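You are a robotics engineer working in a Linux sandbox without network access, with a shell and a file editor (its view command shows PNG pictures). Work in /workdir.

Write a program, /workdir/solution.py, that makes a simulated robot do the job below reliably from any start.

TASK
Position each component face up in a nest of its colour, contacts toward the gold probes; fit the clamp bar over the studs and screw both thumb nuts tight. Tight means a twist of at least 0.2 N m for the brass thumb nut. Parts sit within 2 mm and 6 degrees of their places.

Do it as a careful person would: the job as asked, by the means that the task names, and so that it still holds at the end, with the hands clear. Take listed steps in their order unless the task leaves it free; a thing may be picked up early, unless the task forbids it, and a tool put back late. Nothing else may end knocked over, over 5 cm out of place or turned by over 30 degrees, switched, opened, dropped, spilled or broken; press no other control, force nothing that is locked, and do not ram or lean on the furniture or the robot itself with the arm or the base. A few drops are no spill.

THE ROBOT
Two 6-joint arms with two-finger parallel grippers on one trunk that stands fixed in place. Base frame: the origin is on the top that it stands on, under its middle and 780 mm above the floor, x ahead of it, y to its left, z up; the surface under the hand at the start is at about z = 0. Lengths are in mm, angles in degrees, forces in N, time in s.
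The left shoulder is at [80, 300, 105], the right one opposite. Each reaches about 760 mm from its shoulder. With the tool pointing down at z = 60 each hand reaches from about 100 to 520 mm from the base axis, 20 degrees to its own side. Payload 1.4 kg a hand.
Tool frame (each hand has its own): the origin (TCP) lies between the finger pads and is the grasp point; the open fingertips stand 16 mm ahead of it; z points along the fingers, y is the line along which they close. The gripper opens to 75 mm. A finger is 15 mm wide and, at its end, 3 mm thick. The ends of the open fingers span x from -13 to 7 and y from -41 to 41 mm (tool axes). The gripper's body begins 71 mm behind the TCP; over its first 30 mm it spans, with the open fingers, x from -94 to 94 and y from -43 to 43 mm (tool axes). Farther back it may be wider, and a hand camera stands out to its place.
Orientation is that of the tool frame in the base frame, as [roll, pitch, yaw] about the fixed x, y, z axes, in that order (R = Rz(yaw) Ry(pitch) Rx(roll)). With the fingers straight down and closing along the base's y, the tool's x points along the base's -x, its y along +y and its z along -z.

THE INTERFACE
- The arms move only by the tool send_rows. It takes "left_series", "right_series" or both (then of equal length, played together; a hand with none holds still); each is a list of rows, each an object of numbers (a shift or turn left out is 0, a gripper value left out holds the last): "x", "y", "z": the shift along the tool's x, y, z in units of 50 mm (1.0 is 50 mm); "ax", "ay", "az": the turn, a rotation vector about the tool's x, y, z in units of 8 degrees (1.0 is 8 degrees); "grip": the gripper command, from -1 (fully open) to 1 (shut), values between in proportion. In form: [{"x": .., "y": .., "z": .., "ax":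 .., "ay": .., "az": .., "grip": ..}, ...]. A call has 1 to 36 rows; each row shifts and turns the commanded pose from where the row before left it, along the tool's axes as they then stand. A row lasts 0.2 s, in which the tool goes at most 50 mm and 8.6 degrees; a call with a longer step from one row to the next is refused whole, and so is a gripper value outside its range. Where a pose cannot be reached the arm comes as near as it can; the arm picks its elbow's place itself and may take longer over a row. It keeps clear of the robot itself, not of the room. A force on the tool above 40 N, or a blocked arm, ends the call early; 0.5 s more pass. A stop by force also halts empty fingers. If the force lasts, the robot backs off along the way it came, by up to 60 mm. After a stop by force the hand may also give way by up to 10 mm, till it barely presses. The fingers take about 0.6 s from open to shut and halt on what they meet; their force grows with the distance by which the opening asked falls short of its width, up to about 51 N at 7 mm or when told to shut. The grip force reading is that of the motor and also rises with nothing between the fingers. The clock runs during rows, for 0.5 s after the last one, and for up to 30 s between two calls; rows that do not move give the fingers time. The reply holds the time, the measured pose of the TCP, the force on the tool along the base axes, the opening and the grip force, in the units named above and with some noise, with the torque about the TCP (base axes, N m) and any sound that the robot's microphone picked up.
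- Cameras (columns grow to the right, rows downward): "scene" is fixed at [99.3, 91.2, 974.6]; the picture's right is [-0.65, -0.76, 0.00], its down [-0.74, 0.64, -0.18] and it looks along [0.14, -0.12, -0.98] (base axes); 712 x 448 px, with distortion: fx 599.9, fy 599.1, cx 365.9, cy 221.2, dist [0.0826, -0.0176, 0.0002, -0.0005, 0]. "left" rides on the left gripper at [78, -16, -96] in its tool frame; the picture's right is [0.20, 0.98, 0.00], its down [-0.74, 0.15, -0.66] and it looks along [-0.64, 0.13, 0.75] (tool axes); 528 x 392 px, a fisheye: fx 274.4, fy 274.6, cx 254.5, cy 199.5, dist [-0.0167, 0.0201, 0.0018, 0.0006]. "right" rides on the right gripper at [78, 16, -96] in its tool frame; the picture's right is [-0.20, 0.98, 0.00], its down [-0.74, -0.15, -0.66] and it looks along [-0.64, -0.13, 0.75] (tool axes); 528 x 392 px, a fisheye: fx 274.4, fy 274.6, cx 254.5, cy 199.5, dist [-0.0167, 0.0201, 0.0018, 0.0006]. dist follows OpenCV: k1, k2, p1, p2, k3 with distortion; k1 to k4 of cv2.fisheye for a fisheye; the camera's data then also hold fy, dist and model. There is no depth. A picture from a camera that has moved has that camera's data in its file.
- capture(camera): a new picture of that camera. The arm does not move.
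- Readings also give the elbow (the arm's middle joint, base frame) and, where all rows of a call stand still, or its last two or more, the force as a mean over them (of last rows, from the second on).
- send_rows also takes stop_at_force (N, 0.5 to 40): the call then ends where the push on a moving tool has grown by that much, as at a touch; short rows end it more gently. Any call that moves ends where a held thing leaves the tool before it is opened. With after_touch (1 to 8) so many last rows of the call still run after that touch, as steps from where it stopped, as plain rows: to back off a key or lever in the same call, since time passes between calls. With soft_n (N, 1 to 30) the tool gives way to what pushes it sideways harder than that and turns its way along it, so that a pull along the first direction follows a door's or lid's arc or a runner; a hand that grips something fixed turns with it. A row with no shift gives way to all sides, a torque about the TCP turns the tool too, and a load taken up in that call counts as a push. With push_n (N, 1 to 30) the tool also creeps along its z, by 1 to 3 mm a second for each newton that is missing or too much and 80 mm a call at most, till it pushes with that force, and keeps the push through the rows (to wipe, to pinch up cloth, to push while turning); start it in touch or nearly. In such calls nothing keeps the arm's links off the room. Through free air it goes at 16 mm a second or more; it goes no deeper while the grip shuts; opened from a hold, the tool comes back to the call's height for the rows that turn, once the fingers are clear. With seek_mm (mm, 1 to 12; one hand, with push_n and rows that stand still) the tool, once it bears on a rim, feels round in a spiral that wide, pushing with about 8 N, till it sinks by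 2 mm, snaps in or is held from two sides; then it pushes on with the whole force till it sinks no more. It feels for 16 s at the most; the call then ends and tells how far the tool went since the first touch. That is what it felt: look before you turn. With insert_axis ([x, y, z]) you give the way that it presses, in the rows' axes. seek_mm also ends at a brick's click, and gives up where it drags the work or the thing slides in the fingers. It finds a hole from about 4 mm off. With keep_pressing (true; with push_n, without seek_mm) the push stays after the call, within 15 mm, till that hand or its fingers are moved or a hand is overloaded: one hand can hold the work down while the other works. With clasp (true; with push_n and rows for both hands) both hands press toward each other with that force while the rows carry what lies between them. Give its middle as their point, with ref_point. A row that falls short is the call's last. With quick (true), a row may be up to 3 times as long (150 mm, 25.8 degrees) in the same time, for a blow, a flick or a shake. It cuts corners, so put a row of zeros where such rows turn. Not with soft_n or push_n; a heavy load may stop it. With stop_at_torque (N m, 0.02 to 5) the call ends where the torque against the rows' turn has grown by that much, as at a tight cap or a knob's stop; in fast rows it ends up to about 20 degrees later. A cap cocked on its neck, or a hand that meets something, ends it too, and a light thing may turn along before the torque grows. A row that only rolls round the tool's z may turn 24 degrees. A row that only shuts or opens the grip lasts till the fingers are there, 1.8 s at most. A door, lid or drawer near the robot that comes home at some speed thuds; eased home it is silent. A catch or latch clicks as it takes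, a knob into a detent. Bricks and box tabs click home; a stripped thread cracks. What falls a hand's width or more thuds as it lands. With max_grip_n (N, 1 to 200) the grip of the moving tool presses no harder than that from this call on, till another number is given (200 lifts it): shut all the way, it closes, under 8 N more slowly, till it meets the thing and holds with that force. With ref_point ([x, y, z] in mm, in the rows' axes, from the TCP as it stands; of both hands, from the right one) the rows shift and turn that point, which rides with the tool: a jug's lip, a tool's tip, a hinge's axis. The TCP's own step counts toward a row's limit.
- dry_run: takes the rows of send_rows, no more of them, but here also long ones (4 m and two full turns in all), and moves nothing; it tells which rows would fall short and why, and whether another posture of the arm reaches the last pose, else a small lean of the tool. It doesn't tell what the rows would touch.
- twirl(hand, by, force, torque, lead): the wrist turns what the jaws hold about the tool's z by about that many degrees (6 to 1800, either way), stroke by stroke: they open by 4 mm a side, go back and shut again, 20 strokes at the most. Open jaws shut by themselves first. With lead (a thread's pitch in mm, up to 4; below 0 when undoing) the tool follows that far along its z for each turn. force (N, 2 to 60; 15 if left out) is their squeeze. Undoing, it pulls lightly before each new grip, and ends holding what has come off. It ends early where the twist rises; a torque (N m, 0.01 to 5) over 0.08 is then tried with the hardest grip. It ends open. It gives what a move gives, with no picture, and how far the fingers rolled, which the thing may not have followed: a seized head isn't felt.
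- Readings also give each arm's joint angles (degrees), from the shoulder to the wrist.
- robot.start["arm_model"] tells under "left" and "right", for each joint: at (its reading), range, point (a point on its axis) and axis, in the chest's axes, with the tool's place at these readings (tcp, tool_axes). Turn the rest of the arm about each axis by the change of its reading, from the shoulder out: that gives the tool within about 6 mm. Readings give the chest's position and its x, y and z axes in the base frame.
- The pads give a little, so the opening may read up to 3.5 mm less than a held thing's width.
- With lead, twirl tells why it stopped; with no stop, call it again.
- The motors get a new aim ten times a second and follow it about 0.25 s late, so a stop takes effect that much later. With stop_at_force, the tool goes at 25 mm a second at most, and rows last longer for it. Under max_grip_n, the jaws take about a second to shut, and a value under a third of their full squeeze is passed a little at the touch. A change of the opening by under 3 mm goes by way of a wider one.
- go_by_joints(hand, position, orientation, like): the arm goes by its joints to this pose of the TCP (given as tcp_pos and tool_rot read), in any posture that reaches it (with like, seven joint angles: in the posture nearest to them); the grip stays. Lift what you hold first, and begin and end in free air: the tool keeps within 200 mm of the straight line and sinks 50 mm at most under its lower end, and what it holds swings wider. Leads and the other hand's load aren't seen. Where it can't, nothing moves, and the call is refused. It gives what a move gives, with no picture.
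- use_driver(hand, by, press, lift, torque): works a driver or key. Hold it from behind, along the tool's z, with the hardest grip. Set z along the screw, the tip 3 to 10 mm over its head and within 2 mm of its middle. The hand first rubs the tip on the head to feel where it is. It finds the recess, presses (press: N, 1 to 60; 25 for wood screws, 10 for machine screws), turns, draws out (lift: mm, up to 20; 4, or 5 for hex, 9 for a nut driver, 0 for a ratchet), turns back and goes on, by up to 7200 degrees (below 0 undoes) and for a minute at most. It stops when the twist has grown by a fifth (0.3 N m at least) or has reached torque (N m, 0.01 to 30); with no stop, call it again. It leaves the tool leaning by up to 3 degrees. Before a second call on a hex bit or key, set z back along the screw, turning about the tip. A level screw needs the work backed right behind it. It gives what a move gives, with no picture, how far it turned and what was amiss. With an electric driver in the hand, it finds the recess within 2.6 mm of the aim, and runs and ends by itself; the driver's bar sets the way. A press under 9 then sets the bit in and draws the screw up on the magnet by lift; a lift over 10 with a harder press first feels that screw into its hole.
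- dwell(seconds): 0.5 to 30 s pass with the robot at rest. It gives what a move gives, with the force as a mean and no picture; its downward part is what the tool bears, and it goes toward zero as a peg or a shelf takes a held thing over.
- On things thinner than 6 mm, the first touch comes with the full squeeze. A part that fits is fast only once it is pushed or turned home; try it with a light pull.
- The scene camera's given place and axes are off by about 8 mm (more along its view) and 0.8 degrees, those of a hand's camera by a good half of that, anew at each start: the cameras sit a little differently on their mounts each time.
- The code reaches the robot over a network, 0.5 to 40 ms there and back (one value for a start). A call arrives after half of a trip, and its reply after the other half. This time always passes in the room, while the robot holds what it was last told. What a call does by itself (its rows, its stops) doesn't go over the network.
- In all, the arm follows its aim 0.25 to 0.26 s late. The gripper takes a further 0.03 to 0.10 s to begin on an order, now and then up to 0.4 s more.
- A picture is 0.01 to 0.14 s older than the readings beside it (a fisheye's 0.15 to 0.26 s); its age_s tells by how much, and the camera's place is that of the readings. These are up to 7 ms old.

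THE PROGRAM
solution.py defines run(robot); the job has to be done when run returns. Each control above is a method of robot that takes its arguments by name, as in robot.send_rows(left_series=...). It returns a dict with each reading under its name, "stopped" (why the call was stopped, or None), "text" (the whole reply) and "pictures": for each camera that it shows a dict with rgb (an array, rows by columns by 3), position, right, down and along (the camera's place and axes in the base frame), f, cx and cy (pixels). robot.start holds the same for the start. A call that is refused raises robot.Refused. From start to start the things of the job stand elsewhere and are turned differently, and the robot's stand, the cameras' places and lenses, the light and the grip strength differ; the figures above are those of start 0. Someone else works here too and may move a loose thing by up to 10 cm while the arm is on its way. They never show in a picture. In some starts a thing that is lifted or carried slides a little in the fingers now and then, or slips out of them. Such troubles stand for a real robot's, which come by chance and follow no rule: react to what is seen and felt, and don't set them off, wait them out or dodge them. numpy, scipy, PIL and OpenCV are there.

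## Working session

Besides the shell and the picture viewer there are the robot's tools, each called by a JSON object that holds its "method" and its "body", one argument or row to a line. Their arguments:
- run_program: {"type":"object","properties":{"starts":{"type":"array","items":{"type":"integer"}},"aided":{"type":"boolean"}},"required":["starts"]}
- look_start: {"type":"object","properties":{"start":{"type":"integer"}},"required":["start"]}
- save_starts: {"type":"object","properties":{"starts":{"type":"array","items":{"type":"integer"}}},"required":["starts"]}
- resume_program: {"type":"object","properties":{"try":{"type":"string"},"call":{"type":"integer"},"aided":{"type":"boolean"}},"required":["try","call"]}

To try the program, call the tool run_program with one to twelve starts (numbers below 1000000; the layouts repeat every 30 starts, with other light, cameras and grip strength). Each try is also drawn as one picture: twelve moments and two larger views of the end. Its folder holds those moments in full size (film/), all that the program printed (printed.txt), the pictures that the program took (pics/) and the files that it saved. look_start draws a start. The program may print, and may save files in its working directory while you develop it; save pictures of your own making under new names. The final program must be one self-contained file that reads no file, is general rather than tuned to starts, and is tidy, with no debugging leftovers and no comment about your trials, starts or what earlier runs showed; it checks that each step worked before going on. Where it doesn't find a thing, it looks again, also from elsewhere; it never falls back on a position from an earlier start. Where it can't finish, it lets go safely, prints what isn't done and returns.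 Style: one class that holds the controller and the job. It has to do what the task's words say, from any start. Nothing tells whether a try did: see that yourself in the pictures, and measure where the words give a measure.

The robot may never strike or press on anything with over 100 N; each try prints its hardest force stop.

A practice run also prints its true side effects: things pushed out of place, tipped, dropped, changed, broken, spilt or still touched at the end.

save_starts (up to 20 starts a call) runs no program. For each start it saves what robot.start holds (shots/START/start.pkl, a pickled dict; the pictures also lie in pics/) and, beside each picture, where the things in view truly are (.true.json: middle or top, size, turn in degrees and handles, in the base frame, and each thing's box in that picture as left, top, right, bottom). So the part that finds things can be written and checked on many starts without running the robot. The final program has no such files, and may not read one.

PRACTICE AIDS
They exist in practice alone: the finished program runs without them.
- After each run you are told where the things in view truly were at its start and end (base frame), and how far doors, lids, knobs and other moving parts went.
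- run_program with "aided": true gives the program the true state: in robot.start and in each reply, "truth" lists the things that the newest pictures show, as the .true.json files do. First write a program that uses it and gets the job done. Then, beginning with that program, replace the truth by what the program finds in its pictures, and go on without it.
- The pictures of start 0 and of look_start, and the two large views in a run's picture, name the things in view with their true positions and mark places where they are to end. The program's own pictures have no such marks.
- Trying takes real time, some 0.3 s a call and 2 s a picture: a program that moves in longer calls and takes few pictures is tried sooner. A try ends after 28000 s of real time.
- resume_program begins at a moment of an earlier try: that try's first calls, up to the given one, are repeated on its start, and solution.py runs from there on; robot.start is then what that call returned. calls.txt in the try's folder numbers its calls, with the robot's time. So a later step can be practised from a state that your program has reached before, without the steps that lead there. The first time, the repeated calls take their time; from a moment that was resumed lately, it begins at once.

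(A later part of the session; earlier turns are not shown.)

```bash
cd /workdir; cat src/b_parts.py src/c_arm.py
```

```text
# ---------------------------------------------------------------------------------- parts

def hull_points(kind):
    """Points whose convex hull is the part."""
    if kind != "nut":
        return corners(SIZE[kind])
    return np.concatenate([circle(16) * r + z * UP for r, z in HUB + HEAD])


def at_rest(view, kind, frame):
    """A loose part's fitted pose, made level if it nearly is, and drawn nearer if it is in the table."""
    frame = pose(*frame[:3, 3], rz=yaw_of(frame)) if tilt_of(frame) < 4 else frame
    sight = view.pose[:3, 3] - frame[:3, 3]
    sunk = max(0.0, -2.0 - apply(frame, hull_points(kind))[:, 2].min())
    return pose(*sight * sunk / sight[2]) @ frame


def pixels_within(view, rim):
    """The pixels inside a rim of world points, or None if too few of them show the room."""
    hull = cv2.convexHull(np.round(pixels(view, rim)).astype(np.int32))
    spots = np.argwhere(cv2.fillConvexPoly(np.zeros_like(view.free), hull, 1) & view.free)[:, ::-1]
    return spots if len(spots) > max(80, 0.6 * cv2.contourArea(hull)) else None


def component_pattern(points, blur, eye):
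    """The shapes that make up a component's top at these points, each with a colour of its own.

    They are the body, the contacts, the label with its shading, and what lies beyond three sides.
    """
    def band(axis, low, high, wall=0.0, depth=0.0):
        slope = eye[axis] / eye[2]
        low, high = low + min(slope, 0) * wall, high + max(slope, 0) * wall
        at = points[:, axis] - slope * depth
        return (erf((at - low) / blur[:, axis]) - erf((at - high) / blur[:, axis])) / 2

    length, width, height = SIZE["component"]
    x, y = points.T / width
    label = band(0, *LABEL[:2]) * band(1, -LABEL[2], LABEL[2])
    contacts = band(0, *CONTACT[:2]) * sum(band(1, at - CONTACT[2], at + CONTACT[2])
                                           for at in (-CONTACT_PITCH, 0, CONTACT_PITCH))
    along = band(0, -length, length, height, LABEL_TOP - height)
    across = band(1, -width, width, height, LABEL_TOP - height)
    shapes = [np.ones(len(x)), contacts, contacts * y]
    shapes += [label * x ** i * y ** j for i in range(3) for j in range(5 - 2 * i)]
    for beyond, way in ((1 - across) * (y < 0), x), ((1 - across) * (y > 0), x), (across * (1 - along) * (x > 0), y):
        shapes += [beyond, beyond * way, beyond * way ** 2]
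    return np.transpose(shapes)


def component_match(view, around, blur):
    """A function that tells how the pixels near a pose differ from a component at some pose."""
    length, width, _ = SIZE["component"] + blur + 0.5
    rim = [[x, y, LABEL_TOP] for x in (CONTACT[0] + 1.8, length) for y in (-width, width)]
    spots = pixels_within(view, apply(around, rim))
    if spots is None:
        return None
    columns, rows = spots.T
    light = cv2.GaussianBlur(view.light, (0, 0), np.sqrt(blur ** 2 - LENS_BLUR ** 2) + 0.01)[rows, columns]
    top = pose(z=LABEL_TOP)
    sight, beside, below = (rays(view, spots + step) for step in ((0, 0), (1, 0), (0, 1)))
    here, beside, below = (on_plane(view, lines, around @ top) for lines in (sight, beside, below))
    widths = np.hypot(beside - here, below - here) * blur * np.sqrt(2)
    eye = apply(inv(around @ top), view.pose[:3, 3])

    def match(frame):
        pattern = component_pattern(on_plane(view, sight, frame @ top), widths, eye)
        colours = np.linalg.solve(pattern.T @ pattern + 1e-3 * np.eye(pattern.shape[1]), pattern.T @ light)
        return (light - pattern @ colours).ravel() / np.sqrt(light.var(0).mean() + 1e-9)

    return match


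def contact_contrast(view, frame):
    """How much whiter the dullest of a component's contacts shows than the gaps between them."""
    points = [[np.mean(CONTACT[:2]), y * CONTACT_PITCH, LABEL_TOP] for y in (-1, 0, 1, -0.5, 0.5)]
    white = sample(view.rgb, pixels(view, apply(frame, points))).min(-1)
    return white[:3].min() - white[3:].mean()


def bar_outline():
    """The bar's sides and holes, and a little of its ends, which are easily taken for the plate's."""
    size = SIZE["bar"]
    sides = rectangle(size[2] * UP, size, np.linspace(-0.92, 0.92, 24))[48:]
    ends = rectangle(size[2] * UP, size, np.linspace(-0.8, 0.8, 5))[:10]
    holes = [flat_outline(circle(20) * BAR_HOLE + [x, 0, size[2]], -circle(20), unit(np.ones(3)))
             for x in (-STUD_X, STUD_X)]
    return np.concatenate([sides, ends] + holes)


def brass_share(view, spots):
    """How much of each pixel is brass, with the blur at its edges unmixed."""
    (left, top), (right, bottom) = spots.min(0), spots.max(0) + 1
    light = view.light[top:bottom, left:right]
    mask = colour_mask(view.rgb[top:bottom, left:right], "brass")
    disc = cv2.getStructuringElement(cv2.MORPH_ELLIPSE, (5, 5))
    inner, outer = cv2.erode(mask, disc), cv2.erode(1 - mask, disc)
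    brass, other = (cv2.GaussianBlur(light * region[..., None], (0, 0), 2)
                    / (cv2.GaussianBlur(region * 1.0, (0, 0), 2)[..., None] + 1e-9) for region in (inner, outer))
    share = ((light - other) * (brass - other)).sum(-1) / (((brass - other) ** 2).sum(-1) + 1e-9)
    return np.clip(share, inner, 1 - outer)[spots[:, 1] - top, spots[:, 0] - left]


def nut_match(view, around, blur):
    """A function that tells how the pixels near a pose differ from a nut at some pose."""
    radius, _, top = SIZE["nut"]
    drums = [np.concatenate([circle(32) * r + z * UP for r, z in rims]) for rims in (HUB, HEAD)]
    spots = pixels_within(view, apply(around, top * 0.6 * UP) + circle(16) @ view.pose[:3, :3].T * (radius + 6))
    if spots is None:
        return None
    face = pose(z=top * (apply(inv(around), view.pose[:3, 3])[2] > 0))
    seen, ways = brass_share(view, spots), circle(32)[:, :2].T
    middle = norm(on_plane(view, rays(view, spots), around @ face), axis=1) < 2 * HOLE_RADIUS
    if middle.any():
        light = view.light[spots[middle, 1], spots[middle, 0]].mean(-1)
        seen[middle] *= np.clip(1.6 * light / (np.percentile(light, 70) + 1e-6) - 0.4, 0, 1)
    reaches = spots @ ways

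    def cover(frame, points):
        outside = (reaches - (pixels(view, apply(frame, points)) @ ways).max(0)).max(1)
        return (1 - erf(outside / blur / np.sqrt(2))) / 2

    def match(frame):
        body = np.maximum(*(cover(frame, drum) for drum in drums))
        return (seen - body * (1 - cover(frame @ face, circle(16) * HOLE_RADIUS))) * 2

    return match


def fit_part(view, kind, prior, spread):
    """A part's pose near prior, and how well the picture bears it out, from 0 to 1."""
    if kind == "bar":
        return fit_outline(view, lambda frame: bar_outline(), prior, spread)[:2]
    found = prior
    for blur, worth in ((2.5, 100), (LENS_BLUR, 1000), (LENS_BLUR, 1000)):
        match = (nut_match if kind == "nut" else component_match)(view, found, blur)
        if match is None:
            return prior, 0.0
        found = refine(match, found, prior, spread, blur / 8, rounds=5, worth=worth)
    return found, (1 - np.mean(match(found) ** 2)) * (kind == "nut" or contact_contrast(view, found) > 0.02)


def guess_components(view, colour):
    guesses = []
    for blob in blobs(view, colour, 8):
        if 13 < blob.short and blob.long < 29:
            turns = [pose(*blob.centre, 2, rz=yaw) @ pose(-np.mean(LABEL[:2])) for yaw in range(0, 360, 5)]
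            guesses.append(max(turns, key=lambda frame: contact_contrast(view, frame)))
    return guesses


def guess_nuts(view):
    return [pose(*blob.centre, 2) for blob in blobs(view, "brass", 15) if 17 < blob.short and blob.long < 45]


def guess_bars(view):
    """Poses at which two dark spots on plain grey lie as far apart as the bar's holes."""
    grid = plane_grid(300, 550, 1.0) + [300, 150, 13]
    spots = pixels(view, grid)
    flat = sample(view.rgb, spots)
    grey = cv2.GaussianBlur(flat.mean(-1), (0, 0), 1.2)
    ring = cv2.circle(np.zeros((17, 17), np.uint8), (8, 8), 8, 1)
    least, most = cv2.erode(grey, ring), cv2.dilate(grey, ring)
    tint = cv2.filter2D(flat, -1, ring / ring.sum())
    depth = (least - grey) / (most + 1e-3) * (tint.min(-1) > 0.72 * tint.max(-1)) * sample(view.free, spots)
    peaks = (depth > 0.12) & (depth == cv2.dilate(depth, np.ones((9, 9))))
    guesses = []
    for a, b in itertools.combinations(grid[peaks], 2):
        if abs(norm(b - a) - 2 * STUD_X) < 9:
            frame = pose(*(a + b)[:2] / 2, 3, rz=np.degrees(np.arctan2(b[1] - a[1], b[0] - a[0])))
            top = sample(view.rgb, pixels(view, apply(frame, plane_grid(64, 12, 4) + 10 * UP)))
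            if np.mean(top.min(-1) > 0.72 * top.max(-1)) > 0.9:
                guesses.append(frame)
    return guesses


def guess_parts(view, kind, colour):
    """Rough poses of whatever in the picture could be such a part."""
    if kind == "component":
        return guess_components(view, colour)
    return guess_bars(view) if kind == "bar" else guess_nuts(view)


def lying_nut(view, guess):
    """The pose and quality of a nut that may stand, be tipped over or lie upside down."""
    found, quality = fit_part(view, "nut", guess, [5, 5, 1, 0.1, 0.1, 0.1])
    if quality > 0.94:
        return found, quality
    tips = [pose(rz=yaw) @ pose(ry=tilt) for tilt in (47, 90) for yaw in range(0, 360, 60)] + [pose(ry=180)]
    for tip in tips:
        other, better = fit_part(view, "nut", guess @ pose(z=9) @ tip @ pose(z=-11), [3, 3, 3, 12, 6, 12])
        if better > quality + 0.01:
            found, quality = other @ pose(rz=np.degrees(np.arctan2(other[2, 1], other[2, 0]))), better
    return found, quality


def locate(view, kind, guess):
    """The pose of a loose part from a rough guess, and the quality of that fit."""
    return lying_nut(view, guess) if kind == "nut" else fit_part(view, kind, guess, [5, 5, 3, 8, 8, 10])


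def bare_mask(view, ground):
    """The pixels that show nothing but table, whose colour is ground, or plain green mat."""
    smooth = cv2.GaussianBlur(view.rgb, (0, 0), 1.2) + 0.02
    like_table = norm(unit(smooth) - unit(ground), axis=-1) < 0.09
    hue, saturation, _ = cv2.split(cv2.cvtColor(smooth, cv2.COLOR_RGB2HSV))
    like_mat = (np.abs(hue - 148) < 22) & (np.abs(saturation - 0.3) < 0.15)
    contrast = cv2.morphologyEx(np.log(smooth), cv2.MORPH_GRADIENT, np.ones((3, 3))).max(-1)
    return ((like_table | like_mat) & (contrast < 0.11)).astype(np.uint8) & view.free


# ----------------------------------------------------------------------------------- arms
# The robot's readings and commands follow its nominal model. An arm's errors (24 numbers: base
# pose, joint offsets, joint give per N m, tool pose) lead from those to the true pose.

def make_arm(start, hand):
    model, chest = start["arm_model"][hand], np.array(start["chest position"])
    moving = np.any(model["axis"], axis=1)
    home = pose(*chest + model["tcp"])
    home[:3, :3] = Rotation.from_matrix(np.transpose(model["tool_axes"])).as_matrix()
    command = read_pose(start, hand)
    return Record(hand=hand, moving=moving, home=home, command=command, in_step=False, parked=False,
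                  at=np.array(model["at"])[moving], limits=np.array(model["range"])[moving],
                  points=np.array(model["point"])[moving] + chest, axes=unit(np.array(model["axis"])[moving]),
                  mount=inv(command) @ given_pose(start["pictures"][hand]), balance=1.0,
                  errors=np.zeros(24), calibrated=False)


def read_pose(reading, hand):
    frame = pose(*reading[hand + "_tcp_pos"])
    frame[:3, :3] = Rotation.from_euler("xyz", reading[hand + "_tool_rot"], degrees=True).as_matrix()
    return frame


def turn_about(point, axis, angle):
    result = pose(0, 0, 0, *np.multiply(axis, angle))
    result[:3, 3] = point - result[:3, :3] @ point
    return result


def pointing_down(x=0.0, y=0.0, z=0.0, yaw=0.0):
    """A tool pose with the fingers straight down and the camera looking along yaw."""
    return pose(x, y, z, rz=yaw) @ pose(ry=180)


def bearing(arm, point):
    x, y = point[:2] - arm.points[0, :2]
    return np.degrees(np.arctan2(y, x))


def distance(arm, point):
    return norm(point[:2] - arm.points[0, :2])


def forward(arm, joints):
    """The nominal tool pose, with a point and the direction of each joint's axis."""
    moved, points, axes = np.eye(4), [], []
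    for point, axis, angle in zip(arm.points, arm.axes, joints - arm.at):
        points.append(apply(moved, point))
        axes.append(moved[:3, :3] @ axis)
        moved = moved @ turn_about(point, axis, angle)
    return moved @ arm.home, np.array(points), np.array(axes)


def inverse(arm, tool):
    """Joint angles for a nominal tool pose, and how far they are from a limit (below 0: no reach)."""
    wrist = apply(tool @ inv(arm.home), arm.points[-1])
    joints = np.array([bearing(arm, wrist) * arm.axes[0, 2], 10, 95, 70, 90, 0])
    joints[-1] = unpose(inv(forward(arm, joints)[0]) @ tool)[5] * (arm.axes[-1] @ arm.home[:3, 2])
    for _ in range(12):
        now, points, axes = forward(arm, joints)
        miss = np.r_[wrist - points[-1], unpose(tool @ inv(now))[3:]]
        if norm(miss) < 0.01:
            joints = wrap(joints)
            spare = np.r_[joints - arm.limits[:, 0], arm.limits[:, 1] - joints, joints[2] - STRAIGHT_ELBOW]
            return joints, spare.min()
        slopes = np.c_[np.radians(np.cross(axes, points[-1] - points)), axes]
        step = np.linalg.solve(slopes @ slopes.T + 1e-4 * np.eye(6), slopes @ miss)
        joints = joints + step * min(1.0, 30 / np.abs(step).max())
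    return joints, -90.0


def posture(arm, tool):
    """A nominal tool pose with the joints' axes and the torque that gravity puts on them."""
    _, points, axes = forward(arm, inverse(arm, tool)[0])
    centres = np.array([points[1:3].mean(0), points[2:4].mean(0), points[4], apply(tool, [10, 0, -100])])
    weights = np.outer([13, 10, 8, 8], -UP) / 1000
    torques = [np.cross(centres - point, weights)[first:].sum(0) @ axis
               for point, axis, first in zip(points, axes, (0, 0, 1, 2, 3, 3))]
    return Record(tool=tool, points=points, axes=axes, torques=np.array(torques))


def true_pose(stance, errors):
    base, offsets, give, tool = errors.reshape(4, 6)
    moved = pose(*base)
    for point, axis, angle in zip(stance.points, stance.axes, offsets + give * stance.torques):
        moved = moved @ turn_about(point, axis, angle)
    return moved @ stance.tool @ pose(*tool)


def nominal_pose(arm, goal):
    """The nominal tool pose at which the tool truly stands at goal."""
    tool = goal
    for _ in range(3):
        tool = tool @ inv(true_pose(posture(arm, tool), arm.errors)) @ goal
    return tool


def reach_margin(arm, goal):
    """How many degrees the joints have to spare with the tool at a true pose."""
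    return inverse(arm, nominal_pose(arm, goal))[1] if distance(arm, goal[:3, 3]) < 620 else -90.0


def fit_errors(sightings):
    """An arm's errors from pairs of a posture and the true tool pose that was seen in it."""
    spread = np.r_[[25, 25, 2, 0.15, 0.15, 1], [3] * 6, [0.4] * 6, [1, 1, 1, 0.3, 0.3, 0.3]]

    def residuals(scaled):
        misses = [unpose(inv(seen) @ true_pose(stance, scaled * spread)) for stance, seen in sightings]
        return np.r_[np.ravel(np.divide(misses, [0.5, 0.5, 0.5, 0.2, 0.2, 0.15])), scaled]

    return least_squares(residuals, np.zeros(24), loss="soft_l1", max_nfev=40).x * spread
```

```bash
cd /workdir; sed -n 1,400p src/d_job.py
```

```text
# -------------------------------------------------------------------------------- the job

CLEAR = 74.0                                # fingers and load travel above this height
NEAREST = 155.0                             # and no nearer than this to the arm's base
MOST_LEAN = 24.0                            # of the tool near the table
MOST_LEAD = np.array([7, 7, 10, 2.5, 2.5, 2.5])     # of the commanded pose over a blocked tool
SNUG, TIGHT, FIRM = 0.16, 0.29, 0.4         # twists as read, in N m, with room for the joints' friction
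ATTEMPTS = 6
# For each kind of part: the height of the fingertips above its underside, the quality of a fit
# that counts as seeing it, how far above its place it meets the guides or studs, and the heights
# above its place down to which it is pressed in turn.
GRIP_HEIGHT = {"component": 2.0, "bar": 2.5, "nut": 7.5}
SURE = {"component": 0.85, "bar": 0.6, "nut": 0.85}
ENTRY = {"component": GUIDE_TOP - NEST_FLOOR, "bar": STUD_TOP - COLLAR_TOP,
         "nut": STUD_TOP - COLLAR_TOP - SIZE["bar"][2]}
STAGES = {"component": [0.8], "bar": [20.5, 11.0, 1.0], "nut": [9.5]}


class Job:
    """Drives the arms, one at a time, through the whole job."""

    def __init__(self, robot):
        self.robot = robot
        self.reading = robot.start
        self.arms = [make_arm(robot.start, hand) for hand in ("left", "right")]
        self.scene = None                   # the latest view of the scene camera
        self.ground = None                  # the table's colour
        self.fixture = None
        self.colours = []                   # of the nests
        self.held = None                    # the part in the hand
        self.fitted = []                    # the parts that are in their places
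        self.barred = set()                 # the finishes in which an arm would meet the robot

    # ---- moving

    def read(self, name):
        return self.reading[f"{self.arm.hand}_{name}"]

    def tool(self):
        """The true pose of the tool at work."""
        return true_pose(posture(self.arm, read_pose(self.reading, self.arm.hand)), self.arm.errors)

    def rows(self, poses, stride, turn=8.4):
        """Rows that lead the commanded pose through these nominal poses."""
        rows, start = [], self.arm.command
        for end in poses:
            whole = unpose(inv(start) @ end)
            count = int(max(norm(whole[:3]) / stride, norm(whole[3:]) / turn)) + 1
            way = [between(start, end, share) for share in np.linspace(0, 1, count + 1)]
            for before, after in zip(way, way[1:]):
                step = unpose(inv(before) @ after) / [50, 50, 50, 8, 8, 8]
                rows.append(dict(zip(("x", "y", "z", "ax", "ay", "az"), step.round(7).tolist())))
            start = end
        return rows

    def play(self, poses, stride=30.0, opening=None, **options):
        """Go through nominal poses and come to rest. Tells whether nothing cut that short."""
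        arm = self.arm
        rows = self.rows(list(poses) + [poses[-1]], stride)
        if opening is not None:
            rows[0]["grip"] = float(np.clip(1 - 2 * opening / FULL_OPENING, -1, 1))
        arm.command, arm.parked = poses[-1], False
        for first in range(0, len(rows), 36):
            self.reading = self.robot.send_rows(**{arm.hand + "_series": rows[first:first + 36]}, **options)
            if self.reading["stopped"] or "out of reach" in self.reading["text"]:
                log("STOP", self.reading["stopped"], [l for l in self.reading["text"].split("\n") if "reach" in l])  # dev
                arm.command, arm.in_step = read_pose(self.reading, arm.hand), False
                return False
        return True

    def jaws(self, opening, **options):
        self.play([self.arm.command], opening=opening, **options)

    def move(self, goal, **options):
        """Move the tool straight to a true pose."""
        return self.play([nominal_pose(self.arm, goal)], **options)

    def nudge(self, goal, gain=1.0, **options):
        """Shift the commanded pose by what the tool still lacks to a true pose."""
        now, wanted = read_pose(self.reading, self.arm.hand), nominal_pose(self.arm, goal)
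        lead = unpose(inv(wanted) @ self.arm.command @ inv(now) @ between(now, wanted, gain))
        return self.play([wanted @ pose(*np.clip(lead, -MOST_LEAD, MOST_LEAD))], **options)

    def settle(self, goal, within):
        """Work against the joints' friction until the tool stands at a true pose."""
        for _ in range(3):
            miss = unpose(inv(goal) @ self.tool())
            log("   settle", miss)  # dev
            if np.all(np.abs(miss) < within):
                break
            self.nudge(goal, 0.7)

    def hover(self, tool, clear=CLEAR):
        """The pose above a tool pose at which fingers and load are clear, leaning if reach needs it."""
        points = np.concatenate(finger_solids(FULL_OPENING))
        if self.held:
            points = np.r_[points, apply(self.held.in_hand, corners(SIZE[self.held.kind]))]
        outward, across = pose(rz=bearing(self.arm, tool[:3, 3]))[:3, :2].T
        for lean in range(0, 46, 3):
            above = turn_about(tool[:3, 3], across, -lean) @ tool
            above[:3, 3] += outward * max(0.0, NEAREST - distance(self.arm, tool[:3, 3]))
            above[2, 3] += max(0.0, clear - apply(above, points)[:, 2].min())
            if reach_margin(self.arm, above) > 2:
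                return above
        raise Trouble("a place is out of reach")

    def rise(self):
        """Lift the hand clear of everything."""
        now = self.tool()
        above = self.hover(now)
        if above[2, 3] > now[2, 3] + 4:
            upright = pose(z=min(25.0, above[2, 3] - now[2, 3])) @ now
            way = [upright, above] if reach_margin(self.arm, upright) > 1 else [above]
            self.play([nominal_pose(self.arm, frame) for frame in way], stride=20.0)
        if not self.arm.in_step:
            here = read_pose(self.reading, self.arm.hand)
            try:
                self.reading = self.robot.go_by_joints(hand=self.arm.hand, position=list(self.read("tcp_pos")),
                                                       orientation=list(self.read("tool_rot")))
                self.arm.command, self.arm.in_step = here, True
            except self.robot.Refused:
                log("go_by_joints refused")  # dev
                pass

    def route(self, goal):
        """Nominal poses along which all joints turn evenly to a true pose."""
        start, end = (inverse(self.arm, frame)[0] for frame in (self.arm.command, nominal_pose(self.arm, goal)))
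        count = int(np.abs(end - start).max() / 16) + 1
        return [forward(self.arm, joints)[0] for joints in np.linspace(start, end, count + 1)[1:]]

    def can_go(self, tool):
        """Whether the arm keeps clear of the robot on its way down to a true pose."""
        way = self.route(self.hover(tool)) + [nominal_pose(self.arm, tool)]
        reply = self.robot.dry_run(**{self.arm.hand + "_series": self.rows(way, 500, 60)})
        if "fall short" in reply["text"]: log("   dry", reply["text"][-150:])  # dev
        return "fall short" not in reply["text"]

    def travel(self, tool, clear=CLEAR, opening=FULL_OPENING):
        """Go to the hover pose above a tool pose; an empty hand opens on the way."""
        self.rise()
        way = self.route(self.hover(tool, clear))
        return self.play(way) if self.held else self.play(way, 45.0, opening)

    def park(self):
        base = self.arm.points[0]
        for yaw in (bearing(self.arm, self.tool()[:3, 3]), 75 * np.sign(base[1])):
            self.travel(pose(*base[:2], rz=yaw) @ pointing_down(210, 0, 125))
        self.arm.parked = True

    def use(self, arm):
        """Hand the work over to an arm, with the other one out of its way."""
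        if arm is not self.arm and not self.arm.parked:
            self.park()
        self.arm = arm
        if not arm.calibrated:
            self.calibrate()

    # ---- looking

    def look(self):
        """A view of the hand's camera, without the fingers."""
        arm, tool = self.arm, self.tool()
        picture = self.robot.capture(camera=arm.hand)["pictures"][arm.hand]
        view = make_view(picture, tool @ arm.mount, arm.balance)
        return masked(view, [apply(tool, solid) for solid in finger_solids(self.read("gripper_width"))], 2)

    def look_down_on(self, spot, turn=0.0):
        """A view of a spot, from the hand that is best placed for it."""
        self.use(min(self.arms, key=lambda arm: max(distance(arm, spot), 465) - (arm is self.arm)))
        above = pointing_down(min(distance(self.arm, spot), 450), 0, spot[2], turn)
        self.travel(pose(*self.arm.points[0, :2], rz=bearing(self.arm, spot)) @ above)
        return self.look()

    def look_at_scene(self):
        """Park both arms, take a new view of the scene camera and see where the fixture stands."""
        at_work = self.arm
        for self.arm in sorted(self.arms, key=lambda arm: arm is not at_work):
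            if not self.arm.parked:
                self.park()
        self.arm = at_work
        picture = self.robot.capture(camera="scene")["pictures"]["scene"]
        view = make_view(picture, given_pose(picture))
        spotted = spot_fixture(view, self.fixture, any(part.kind == "bar" for part in self.fitted))
        log("scene", None if spotted is None else unpose(spotted))  # dev
        if spotted is not None and (self.fixture is None or norm(unpose(inv(self.fixture) @ spotted)) > 6):
            self.fixture = spotted
        if self.fixture is None:
            raise Trouble("the fixture was not found")
        self.scene = make_view(picture, view.pose, white_balance(view, self.fixture))
        near_table = pixels(view, plane_grid(80, 250, 10) + [130, 0, 0])
        self.ground = np.median(sample(self.scene.rgb, near_table), (0, 1))
        self.colours = self.colours or nest_colours(self.scene, self.fixture)

    def fit_fixture(self, view, prior, spread, reaches):
        loaded = [np.sort(apply(part.place, corners(SIZE[part.kind])), 0)[[0, -1]] for part in self.fitted]
        return fit_outline(view, lambda frame: fixture_outline(view, frame, self.colours, loaded),
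                           prior, spread, reaches)

    def calibrate(self):
        """Find the errors of the arm at work and its camera's mount from views of the fixture."""
        arm, shots = self.arm, []
        toward = pose(*arm.points[0, :2], rz=bearing(arm, self.fixture[:3, 3]))
        reach = min(distance(arm, self.fixture[:3, 3]), 420.0)
        for short, yaw, sideways, forwards in ((0, 95, 0, 0), (90, 80, 0, 0), (0, 45, 12, 0), (70, 10, 0, -12),
                                               (0, -10, 0, 0), (0, -45, -12, 0), (90, -80, 0, 0), (0, -95, 0, 0)):
            over = toward @ pointing_down(max(reach - short, 170.0), 0, 0, yaw)
            self.travel(over @ pose(35, rx=sideways, ry=forwards), 90.0)
            shots.append((posture(arm, read_pose(self.reading, arm.hand)), self.look()))
        mean = {**shots[0][1].lens, "rgb": np.mean([view.lens["rgb"] for _, view in shots], 0)}
        arm.mount, share = fit_mount(make_view(mean, arm.mount), self.read("gripper_width"))
        log("mount", unpose(arm.mount), share)  # dev
        sightings, balances = [], []
        for stance, view in shots:
            rough = spot_fixture(view, self.fixture, any(part.kind == "bar" for part in self.fitted))
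            if rough is not None:
                found, share, count = self.fit_fixture(view, rough, [15, 15, 15, 5, 5, 5], (12, 8, 4, 2))
                log(" cal", unpose(inv(self.fixture) @ found), share, count)  # dev
                if share > 0.7 and count > 60:
                    sightings.append((stance, self.fixture @ inv(found) @ view.pose @ inv(arm.mount)))
                    balances.append(white_balance(view, found))
        if len(sightings) < 4:
            raise Trouble("the hand's camera did not show the fixture clearly")
        arm.errors, arm.calibrated = fit_errors(sightings), True
        arm.balance = arm.balance * np.median(balances, 0)
        log("errors", arm.hand, len(sightings), arm.errors, np.abs([unpose(inv(b) @ true_pose(a, arm.errors)) for a, b in sightings]).max(0))  # dev
        mark(self, "cal")  # dev

    def seen_fixture(self, view):
        """Where the fixture lies in this view, which makes up for what calibration left over."""
        if self.held:
            view = masked(view, [apply(self.tool() @ self.held.in_hand, corners(SIZE[self.held.kind]))])
        found, share, count = self.fit_fixture(view, self.fixture, [1.5, 1.5, 1.5, 0.5, 0.5, 0.5], (7, 4, 2))
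        if share < 0.85:
            found, share, count = self.fit_fixture(view, self.fixture, [8, 8, 3, 1, 1, 4], (14, 8, 4, 2))
        log("   fixture", unpose(inv(self.fixture) @ found), round(share, 2), count)  # dev
        if share < 0.6:
            raise Trouble("the fixture is not where it was")
        if norm(unpose(inv(self.fixture) @ found)[[0, 1, 5]]) > 5:
            self.fixture = pose(*found[:2, 3], rz=yaw_of(found))
        return found

    def visible(self, view, part):
        """The poses of the loose parts like this one in a view of the hand's camera."""
        found = []
        for guess in guess_parts(view, part.kind, part.colour) + [part.pose] * (part.pose is not None):
            if norm((guess - view.pose)[:2, 3]) > 220:
                continue
            frame, quality = locate(view, part.kind, guess)
            log("   cand", unpose(frame), round(quality, 2))  # dev
            if quality > SURE[part.kind] and not any(norm((self.fixture @ other.place - frame)[:2, 3]) < 10
                                                     for other in self.fitted if other.kind == part.kind):
                found.append(at_rest(view, part.kind, frame))
        return found

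    def lookouts(self, part):
        """Spots worth a look for a part: where it was last, what the scene shows, then everywhere."""
        if part.pose is not None:
            yield part.pose[:3, 3]
        for fresh in (False, True):
            if fresh:
                self.look_at_scene()
            guesses = [fit_part(self.scene, part.kind, guess, [4, 4, 1, 1, 1, 8])
                       for guess in guess_parts(self.scene, part.kind, part.colour)
                       if np.any(np.abs(apply(inv(self.fixture), guess[:3, 3])[:2]) > PLATE[:2])]
            log("  scene guesses", [(g[:2, 3].round().tolist(), round(float(q), 2)) for g, q in guesses])  # dev
            for guess, quality in sorted(guesses, key=lambda pair: -pair[1]):
                if fresh or quality > 0.6:
                    yield guess[:3, 3]
        for x, y in itertools.product((330, 180), range(-200, 601, 160)):
            yield np.array([x, y, 0.0])

    def find(self, part):
        """Look for a loose part of the right kind and colour. Notes its pose and gives the view."""
        for spot in self.lookouts(part):
            if min(distance(arm, spot) for arm in self.arms) > 540:
                continue
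            view = self.look_down_on(spot)
            log("  lookout", spot, self.arm.hand)  # dev
            found = self.visible(view, part)
            if found:
                part.pose = min(found, key=lambda frame: norm(frame[:3, 3] - spot))
                return view
        raise Trouble("it was not found")

    # ---- planning

    def grasps(self, kind, leans=(0,), twists=(0,), shifts=(0,)):
        """The ways to hold a part, each with the tool's pose in the part's frame.

        A twisted grasp or one shifted aside is for parts that lie too near the robot for any other.
        """
        toward_camera = 15.0 if kind == "bar" else -1.0
        return [Record(yaw=yaw, awkward=abs(lean) / 3 + abs(twist) + abs(shift) / 2,
                       dbg=(yaw, lean, twist, shift),  # dev
                       opening=2 * SIZE[kind][1] + 13 + 0.4 * abs(twist) + 2 * abs(shift),
                       tool=pointing_down(0, 0, GRIP_HEIGHT[kind] + 3, yaw + twist)
                       @ pose(toward_camera, shift, ry=lean) @ pose(z=3 - TIP))
                for yaw in range(0, 360, 30 if kind == "nut" else 180)
                for lean, twist, shift in itertools.product(leans, twists, shifts)]

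    def finishes(self, part):
        """The arms and upright grasps with which a part can be fitted, and the free place for each."""
        places = [place for place in part.places if all(norm((place - other.place)[:3, 3]) > 1
                                                        for other in self.fitted)]
        found = []
        for arm, place, grasp in itertools.product(self.arms, places, self.grasps(part.kind)):
            tool = self.fixture @ place @ grasp.tool
            margin = min(reach_margin(arm, pose(z=height) @ tool) for height in (0, ENTRY[part.kind] + 10))
            key = (arm.hand, tool.round().tobytes())
            if margin > 3 and arm is self.arm and not self.can_go(tool):
                self.barred.add(key)
            if margin > 3 and key not in self.barred:
                found.append(Record(arm=arm, place=place, grasp=grasp, margin=min(margin, 20)))
        if not found:
            raise Trouble("its place is out of reach")
        return found

    def risk(self, tool, opening, sights):
        """How much of the gripper would stand low in room that no camera has seen to be free."""
        def in_doubt(points):
            points = apply(tool, points)
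            hidden = np.all([sample(bare, pixels(view, points)) == 0 for view, bare in sights], 0)
            return np.mean(hidden & (points[..., 2] < CLEAR - 6))

        fingers = np.concatenate([(solid[:, None] + solid) / 2 for solid in finger_solids(opening + 7)])
        return in_doubt(fingers) + 3 * in_doubt(plane_grid(BODY[0], BODY[1], 11) + BODY[2] * UP)

    def plan(self, part, view):
        """The best pick: an arm, a grasp, and the finish that suits them if there is one."""
        finishes = self.finishes(part)
        sights = [(each, bare_mask(each, self.ground)) for each in (view, self.scene)]
        for grasps in (self.grasps(part.kind, (0, -15, 15, -23, 23, -30, 30, -70, 70)),
                       self.grasps(part.kind, (0, -23, 23), (0, -20, 20), (0, -17, 17))):
            picks = []
            for arm, grasp in itertools.product(self.arms, grasps):
                tool = part.pose @ grasp.tool
                if 180 - tilt_of(tool) > MOST_LEAN or grasp.opening > FULL_OPENING + 5:
                    continue
                margin = min(reach_margin(arm, tool @ pose(z=-height)) for height in (0, 20))
                if margin < 2.5:
                    continue
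                finish = max((each for each in finishes if each.arm is arm and not grasp.awkward
                              and (part.kind != "component" or each.grasp.yaw == grasp.yaw)),
                             key=lambda each: each.margin, default=None)
                merit = (min(margin, 12) + (20 + finish.margin / 4 if finish else 0) + 8 * (arm is self.arm)
                         - grasp.awkward - 150 * self.risk(tool, grasp.opening, sights) - 60 * abs(tool[2, 1]))
                picks.append(Record(arm=arm, grasp=grasp, finish=finish, finishes=finishes, merit=merit))
                picks[-1].dbg = (arm.hand[0], *grasp.dbg, round(margin), round(float(self.risk(tool, grasp.opening, sights)), 2), finish and round(finish.margin), round(merit))  # dev
            log("  plan", [p.dbg for p in sorted(picks, key=lambda p: -p.merit)[:4]])  # dev
            for pick in sorted(picks, key=lambda each: -each.merit):
                if pick.arm is not self.arm or self.can_go(part.pose @ pick.grasp.tool):
                    log("  chosen", pick.dbg)  # dev
                    return pick
        raise Trouble("it lies where no hand can take it")

    def footprint(self, part, frame):
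        """Points of the table that a part put down at this pose needs free, with the fingers."""
        length, width, _ = SIZE[part.kind]
        return apply(frame, plane_grid(length + 18, width + 24, 3))

    def resting_tool(self, part, spot):
        """The tool pose that sets the held part down at a spot, as level as the tool may lean."""
        tool = spot @ inv(part.in_hand)
        excess = max(0.0, 180 - tilt_of(tool) - MOST_LEAN)
        tool = turn_about(spot[:3, 3], unit(np.cross(tool[:3, 2], -UP)), excess) @ tool
        return pose(z=-apply(tool @ part.in_hand, hull_points(part.kind))[:, 2].min()) @ tool

    def free_spots(self, part, finishes):
        """Bare places for the held part from which it can be taken for one of the finishes."""
        bare = bare_mask(self.scene, self.ground)
        middle = (self.tool()[:2, 3] + self.fixture[:2, 3] + [200, 0]) / 3
        grid = itertools.product(range(130, 400, 20), range(-240, 560, 20))
        for x, y in sorted(grid, key=lambda xy: norm(xy - middle)):
            if min(distance(arm, (x, y)) for arm in self.arms) < NEAREST + 15:
                continue
            choices = []
            for yaw in range(0, 360, 15 if part.kind == "bar" else 30):
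                spot = pose(x, y, rz=yaw)
                if not sample(bare, pixels(self.scene, self.footprint(part, spot))).all():
                    continue
                tool = self.resting_tool(part, spot)
                margin = reach_margin(self.arm, pose(z=20) @ tool)
                if margin > 6 and self.risk(tool, 2 * SIZE[part.kind][1], [(self.scene, bare)]) < 0.2 and (
                        not finishes or any(reach_margin(each.arm, pose(z=20) @ spot @ each.grasp.tool) > 12
                                            for each in finishes)):
                    choices.append((margin, spot))
            for _, spot in sorted(choices, key=lambda pair: -pair[0]):
                if self.can_go(self.resting_tool(part, spot)):
                    yield spot
                    break

    # ---- handling

    def pick(self, part, grasp, opening):
        """Close in on a part under the camera's guidance and grip it."""
        self.travel(part.pose @ grasp, opening=opening)
        above = SIZE[part.kind][2] - GRIP_HEIGHT[part.kind]
```

```bash
cd /workdir; sed -n 401,900p src/d_job.py
```

```text
        for height in (above + 16, above + 2, 0.0):
            view = self.look()
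            found, quality = fit_part(view, part.kind, part.pose, [4, 4, 1.5, 1, 1, 3])
            log("  pick", height, unpose(found), round(quality, 2), unpose(inv(found @ grasp) @ self.tool()))  # dev
            if quality < SURE[part.kind]:
                raise Trouble("it is no longer where it was seen")
            part.pose = at_rest(view, part.kind, found)
            if not self.nudge(part.pose @ grasp @ pose(z=-height), stride=20.0):
                raise Trouble("the hand did not get to it")
        self.settle(part.pose @ grasp, [1.5, 2.0, 1.0, 2, 2, 2])
        part.in_hand = inv(grasp)
        part.in_hand[:3, 3] = (inv(self.tool()) @ part.pose)[:3, 3] * [1, 0, 1]
        self.jaws(0.0, max_grip_n=25 if part.kind == "component" else 200)
        log("  width", self.read("gripper_width"), self.read("finger_force"))  # dev
        self.held = part
        self.scene = masked(self.scene, [apply(part.pose, corners(SIZE[part.kind] + [6, 6, 0]))])
        self.check_hold()

    def check_hold(self):
        if not -4.0 < self.read("gripper_width") - 2 * SIZE[self.held.kind][1] < 8.0:
            self.release(13.0)
            raise Trouble("it is not in the fingers")

    def watch(self):
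        """See how the part sits in the hand, and give the fixture's pose in the same picture."""
        self.check_hold()
        part, tool, view = self.held, self.tool(), self.look()
        expected = tool @ part.in_hand
        found, quality = fit_part(view, part.kind, expected, [3, 0.5, 3, 0.5, 6, 0.5])
        if quality < SURE[part.kind] + 0.05:
            found, quality = max((fit_part(view, part.kind, expected @ pose(x, 0, -2, ry=tilt), [3, 1, 3, 2, 6, 2])
                                  for x in (-8, -4, 0, 4, 8) for tilt in (-10, 0, 10)), key=lambda pair: pair[1])
        slide = unpose(inv(expected) @ found)
        if part.kind == "component" and np.all(np.abs(slide) < [2.5, 2.5, 2.2, 5, 5, 5]):
            found, quality = fit_part(view, part.kind, expected, [2, 0.5, 0.1, 0.02, 0.02, 0.2])
        log("   in hand", slide, unpose(inv(expected) @ found), round(quality, 3), self.read("gripper_width"))  # dev
        if quality < SURE[part.kind] - 0.1:
            raise Trouble("it has shifted in the fingers")
        part.in_hand = inv(tool) @ found
        return self.seen_fixture(view)

    def release(self, gap):
        part, self.held = self.held, None
        part.pose = self.tool() @ part.in_hand
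        self.jaws(max(2 * SIZE[part.kind][1], self.read("gripper_width")) + gap)

    def put_down(self, part, finishes=()):
        """Set the part in the hand down on a bare spot of the table."""
        self.rise()
        for spot in self.free_spots(part, finishes):
            log("  spot", unpose(spot))  # dev
            tool = self.resting_tool(part, spot)
            arrived = self.travel(tool)
            self.check_hold()
            view = masked(self.look(), [apply(self.tool() @ part.in_hand, corners(SIZE[part.kind]))], 10)
            spots = pixels(view, self.footprint(part, spot))
            shown = sample(cv2.erode(view.free, np.ones((15, 15))), spots)
            blocked = np.mean(shown > sample(bare_mask(view, self.ground), spots))
            log("  blocked", blocked)  # dev
            if arrived and blocked < 0.03:
                self.move(pose(z=10) @ tool, stride=20.0)
                self.nudge(pose(z=-2) @ tool, stride=4.0)
                self.release(13.0)
                self.move(self.tool() @ pose(z=-15))
                return
        raise Trouble("there is no room to put it down")

    def fetch(self, part):
        """Get a part into a hand in a grasp that suits its place, by way of the table if need be."""
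        for _ in range(ATTEMPTS):
            pick = self.plan(part, self.find(part))
            if pick.arm is not self.arm:
                self.use(pick.arm)
                if not self.can_go(part.pose @ pick.grasp.tool):
                    continue
            symmetric = part.kind != "component"
            spin = pose(rz=pick.grasp.yaw * symmetric)
            part.pose = part.pose @ spin
            self.pick(part, inv(spin) @ pick.grasp.tool, pick.grasp.opening)
            if pick.finish:
                part.place = pick.finish.place @ pose(rz=pick.finish.grasp.yaw * symmetric)
                return
            self.put_down(part, pick.finishes)
        raise Trouble("no grasp was found that suits its place")

    # ---- fitting

    def insert(self, part):
        """Lower the part in the hand into its place, trying again while it catches on the rim."""
        entry, fixture = ENTRY[part.kind], self.fixture

        def goal(above):
            return fixture @ pose(z=above) @ part.place @ inv(part.in_hand)

        def height():
            log("    at", unpose(inv(fixture @ part.place) @ self.tool() @ part.in_hand), self.read("ft_force"))  # dev
            return (inv(fixture @ part.place) @ self.tool() @ part.in_hand)[2, 3]

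        self.travel(goal(entry + 10))
        fixture = self.watch()
        for _ in range(4):
            if _: log("  RETRY insert")  # dev
            if 180 - tilt_of(goal(0)) > MOST_LEAN or not self.move(goal(entry + 10), stride=20.0):
                raise Trouble("it sits too far askew in the fingers")
            for above in (6.0, 3.5, 1.5):
                if above > 3:
                    fixture = self.watch()
                self.nudge(goal(entry + above))
                height()  # dev
            for stage in STAGES[part.kind]:
                self.nudge(goal(stage - 4), stride=4.0)
                for radius in (2.0, 3.5):
                    if height() > stage:
                        log("  WIGGLE", radius)  # dev
                        self.play([self.arm.command @ pose(*point) for point in [*circle(6) * radius, UP * 0]])
                fixture = self.watch()
                if height() > stage + 1:
                    break
            else:
                return
        raise Trouble("it does not go into its place")

    def shows_in_place(self, view, part, above=0.0):
        """Whether a view shows a part in its place, or up to so far above it."""
        place = self.seen_fixture(view) @ part.place
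        found, quality = fit_part(view, part.kind, place @ pose(z=above / 2), [1, 1, 1 + above / 3, 3, 3, 3])
        miss = unpose(inv(place @ pose(z=above / 2)) @ found)
        log("  check", part.name, miss, round(quality, 2))  # dev
        return quality > SURE[part.kind] and np.all(np.abs(miss) < [2, 2, 2.5 + above / 2, 4.5, 4.5, 5])

    def confirm(self, part, view):
        """Check a fitted part, from elsewhere too if this view leaves a doubt; else count it as loose."""
        above = STAGES["nut"][-1] * (part.kind == "nut")
        spot = (self.fixture @ part.place)[:3, 3]
        views = itertools.chain([view], (self.look_down_on(spot, turn) for turn in (-40, 40)))
        if not any(self.shows_in_place(each, part, above) for each in views):
            self.fitted = [other for other in self.fitted if other is not part]
            raise Trouble(f"the {part.name} does not sit in its place")

    def fit(self, part):
        """Bring a part to its place and let go of it."""
        if any(other is part for other in self.fitted):
            return
        log("FIT", part.name)  # dev
        self.fetch(part)
        self.insert(part)
        self.release(9.0)
        self.fitted.append(part)
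        self.move(pose(z=20) @ self.tool(), stride=10.0)
        self.confirm(part, self.look())

    def check_all(self, parts):
        """See that these parts are all still in their places, and put back what is not."""
        for part in parts:
            self.fit(part)
        view = self.look_down_on(self.fixture[:3, 3])
        for part in parts:
            self.confirm(part, view)

    # ---- screwing

    def stroke_yaws(self, nut):
        """Put the better arm to work on a nut, and give the tool's yaws along one stroke of it."""
        stud = (self.fixture @ nut.place)[:3, 3]

        def tool(yaw, above=0.0):
            return pointing_down(*stud + (GRIP_HEIGHT["nut"] + TIP + above) * UP, yaw)

        def in_reach(arm):
            return longest_run(bearing(arm, stud) + np.arange(96, -97, -8), lambda yaw: min(
                reach_margin(arm, tool(yaw, above)) for above in (0, 25)) > 2)

        self.use(max(self.arms, key=lambda arm: len(in_reach(arm)) * (2 if arm is self.arm else 1)))
        self.rise()
        yaws = longest_run(in_reach(self.arm), lambda yaw: self.can_go(tool(yaw, -3)))
        log("  yaws", self.arm.hand, np.array(yaws)[[0, -1]] - bearing(self.arm, stud))  # dev
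        if len(yaws) < 5:
            raise Trouble("no hand has room to turn it")
        return yaws

    def twist(self, last_yaw):
        """Turn the gripped nut on in small steps while it resists. Gives the greatest twist it held."""
        start, twists = self.tool(), [0.0]
        room = (yaw_of(start @ pose(ry=180)) - last_yaw + 20) % 360 - 20
        for angle in np.arange(3, min(room, 75), 3):
            self.move(start @ pose(rz=angle))
            twists.append(self.read("ft_torque")[2])
            if min(twists[-2:]) > FIRM or (len(twists) > 4 and max(twists[-4:]) < SNUG / 2):
                break
        log("  twist", twists)  # dev
        return np.minimum(twists, np.roll(twists, 1)).max()

    def tighten(self, nut):
        """Run a nut down its stud, stroke by stroke, and twist it tight on the bar."""
        self.fit(nut)
        yaws, opening = self.stroke_yaws(nut), 2 * SIZE["nut"][1] + 12
        seat, gap, holds = self.fixture @ nut.place, STAGES["nut"][-1] - 3, []

        def tool(yaw, above):
            return pointing_down(*seat[:3, 3] + (gap + GRIP_HEIGHT["nut"] + TIP + above) * UP, yaw)

        def sweep(way, above, **options):
            return self.play([nominal_pose(self.arm, tool(yaw, above)) for yaw in way], **options)

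        self.travel(tool(yaws[0], 14), opening=opening)
        self.move(tool(yaws[0], 14))
        for _ in range(int(12 * 360 / (yaws[0] - yaws[-1]))):
            view = self.look()
            seat = self.seen_fixture(view) @ nut.place
            found, quality = fit_part(view, "nut", seat @ pose(z=gap), [0.03, 0.03, 3, 0.02, 0.02, 0.02])
            gap = float(np.clip((inv(seat) @ found)[2, 3], 0, STAGES["nut"][-1]))
            log("  gap", (inv(seat) @ found)[:3, 3], round(quality, 2), unpose(inv(self.tool()) @ found)[:3])  # dev
            if quality < SURE["nut"] - 0.15:
                self.confirm(nut, view)
                raise Trouble("it was lost from view")
            if holds and (holds[-1] > FIRM or len(holds) > 1):
                if gap > 2.5:
                    raise Trouble("it is stiff before it meets the bar")
                return
            now = yaw_of(self.tool() @ pose(ry=180))
            sweep(yaws[np.argmin(np.abs(wrap(yaws - now)))::-1], 0.5)
            self.jaws(0.0, max_grip_n=200)
            if not sweep(yaws, -3.0, stop_at_torque=SNUG) or self.read("ft_torque")[2] > SNUG:
                held = self.twist(yaws[-1])
                holds += [held] * int(held > TIGHT)
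            log("   turned", self.read("ft_force"), self.read("ft_torque"), self.read("gripper_width"))  # dev
            self.play([read_pose(self.reading, self.arm.hand)], opening=opening)
        raise Trouble("it does not come tight")

    # ---- the whole job

    def recover(self):
        """After trouble: see how things stand now, with nothing left in the hand."""
        if not self.held and self.read("gripper_width") < 30:
            self.jaws(36.0)
        self.look_at_scene()
        if self.held:
            self.put_down(self.held)

    def attempt(self, title, step, *arguments):
        """Do a step, and again after any trouble. Tells whether it worked."""
        for count in range(ATTEMPTS):
            try:
                if count:
                    self.recover()
                step(*arguments)
                mark(self, "s%d" % self.robot.n)  # dev
                return True
            except (Trouble, self.robot.Refused) as trouble:
                print(f"{title}: {trouble}")
                log("TROUBLE", title, trouble)  # dev
        return False

    def steps(self):
        """The steps of the job in their order: a title, a method and its arguments."""
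        def part(kind, name, places, colour=None):
            return Record(kind=kind, name=name, colour=colour, places=places, pose=None)

        nests = [pose(x, y, NEST_FLOOR, rz=90 * np.sign(y)) for x, y in NESTS]
        components = [part("component", f"{colour} component",
                           [nest for nest, own in zip(nests, self.colours) if own == colour], colour)
                      for colour in self.colours]
        steps = [(f"seating a {each.name}", self.fit, each) for each in components]
        steps.append(("checking the components", self.check_all, components))
        steps.append(("fitting the clamp bar", self.fit, part("bar", "clamp bar", [pose(z=COLLAR_TOP)])))
        studs = [pose(x, 0, COLLAR_TOP + SIZE["bar"][2]) for x in (-STUD_X, STUD_X)]
        return steps + [("tightening a thumb nut", self.tighten, part("nut", "thumb nut", studs)) for _ in studs]

    def run(self):
        if not self.attempt("finding the fixture", self.look_at_scene):
            print("Not done: the whole job.")
            return
        steps = self.steps()
        while steps and self.attempt(*steps[0]):
            steps.pop(0)
        self.attempt("clearing the hands", self.recover)
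        print("Not done: " + ", ".join(step[0] for step in steps) + "." if steps else "Done.")


def run(robot):
    Job(robot).run()
```

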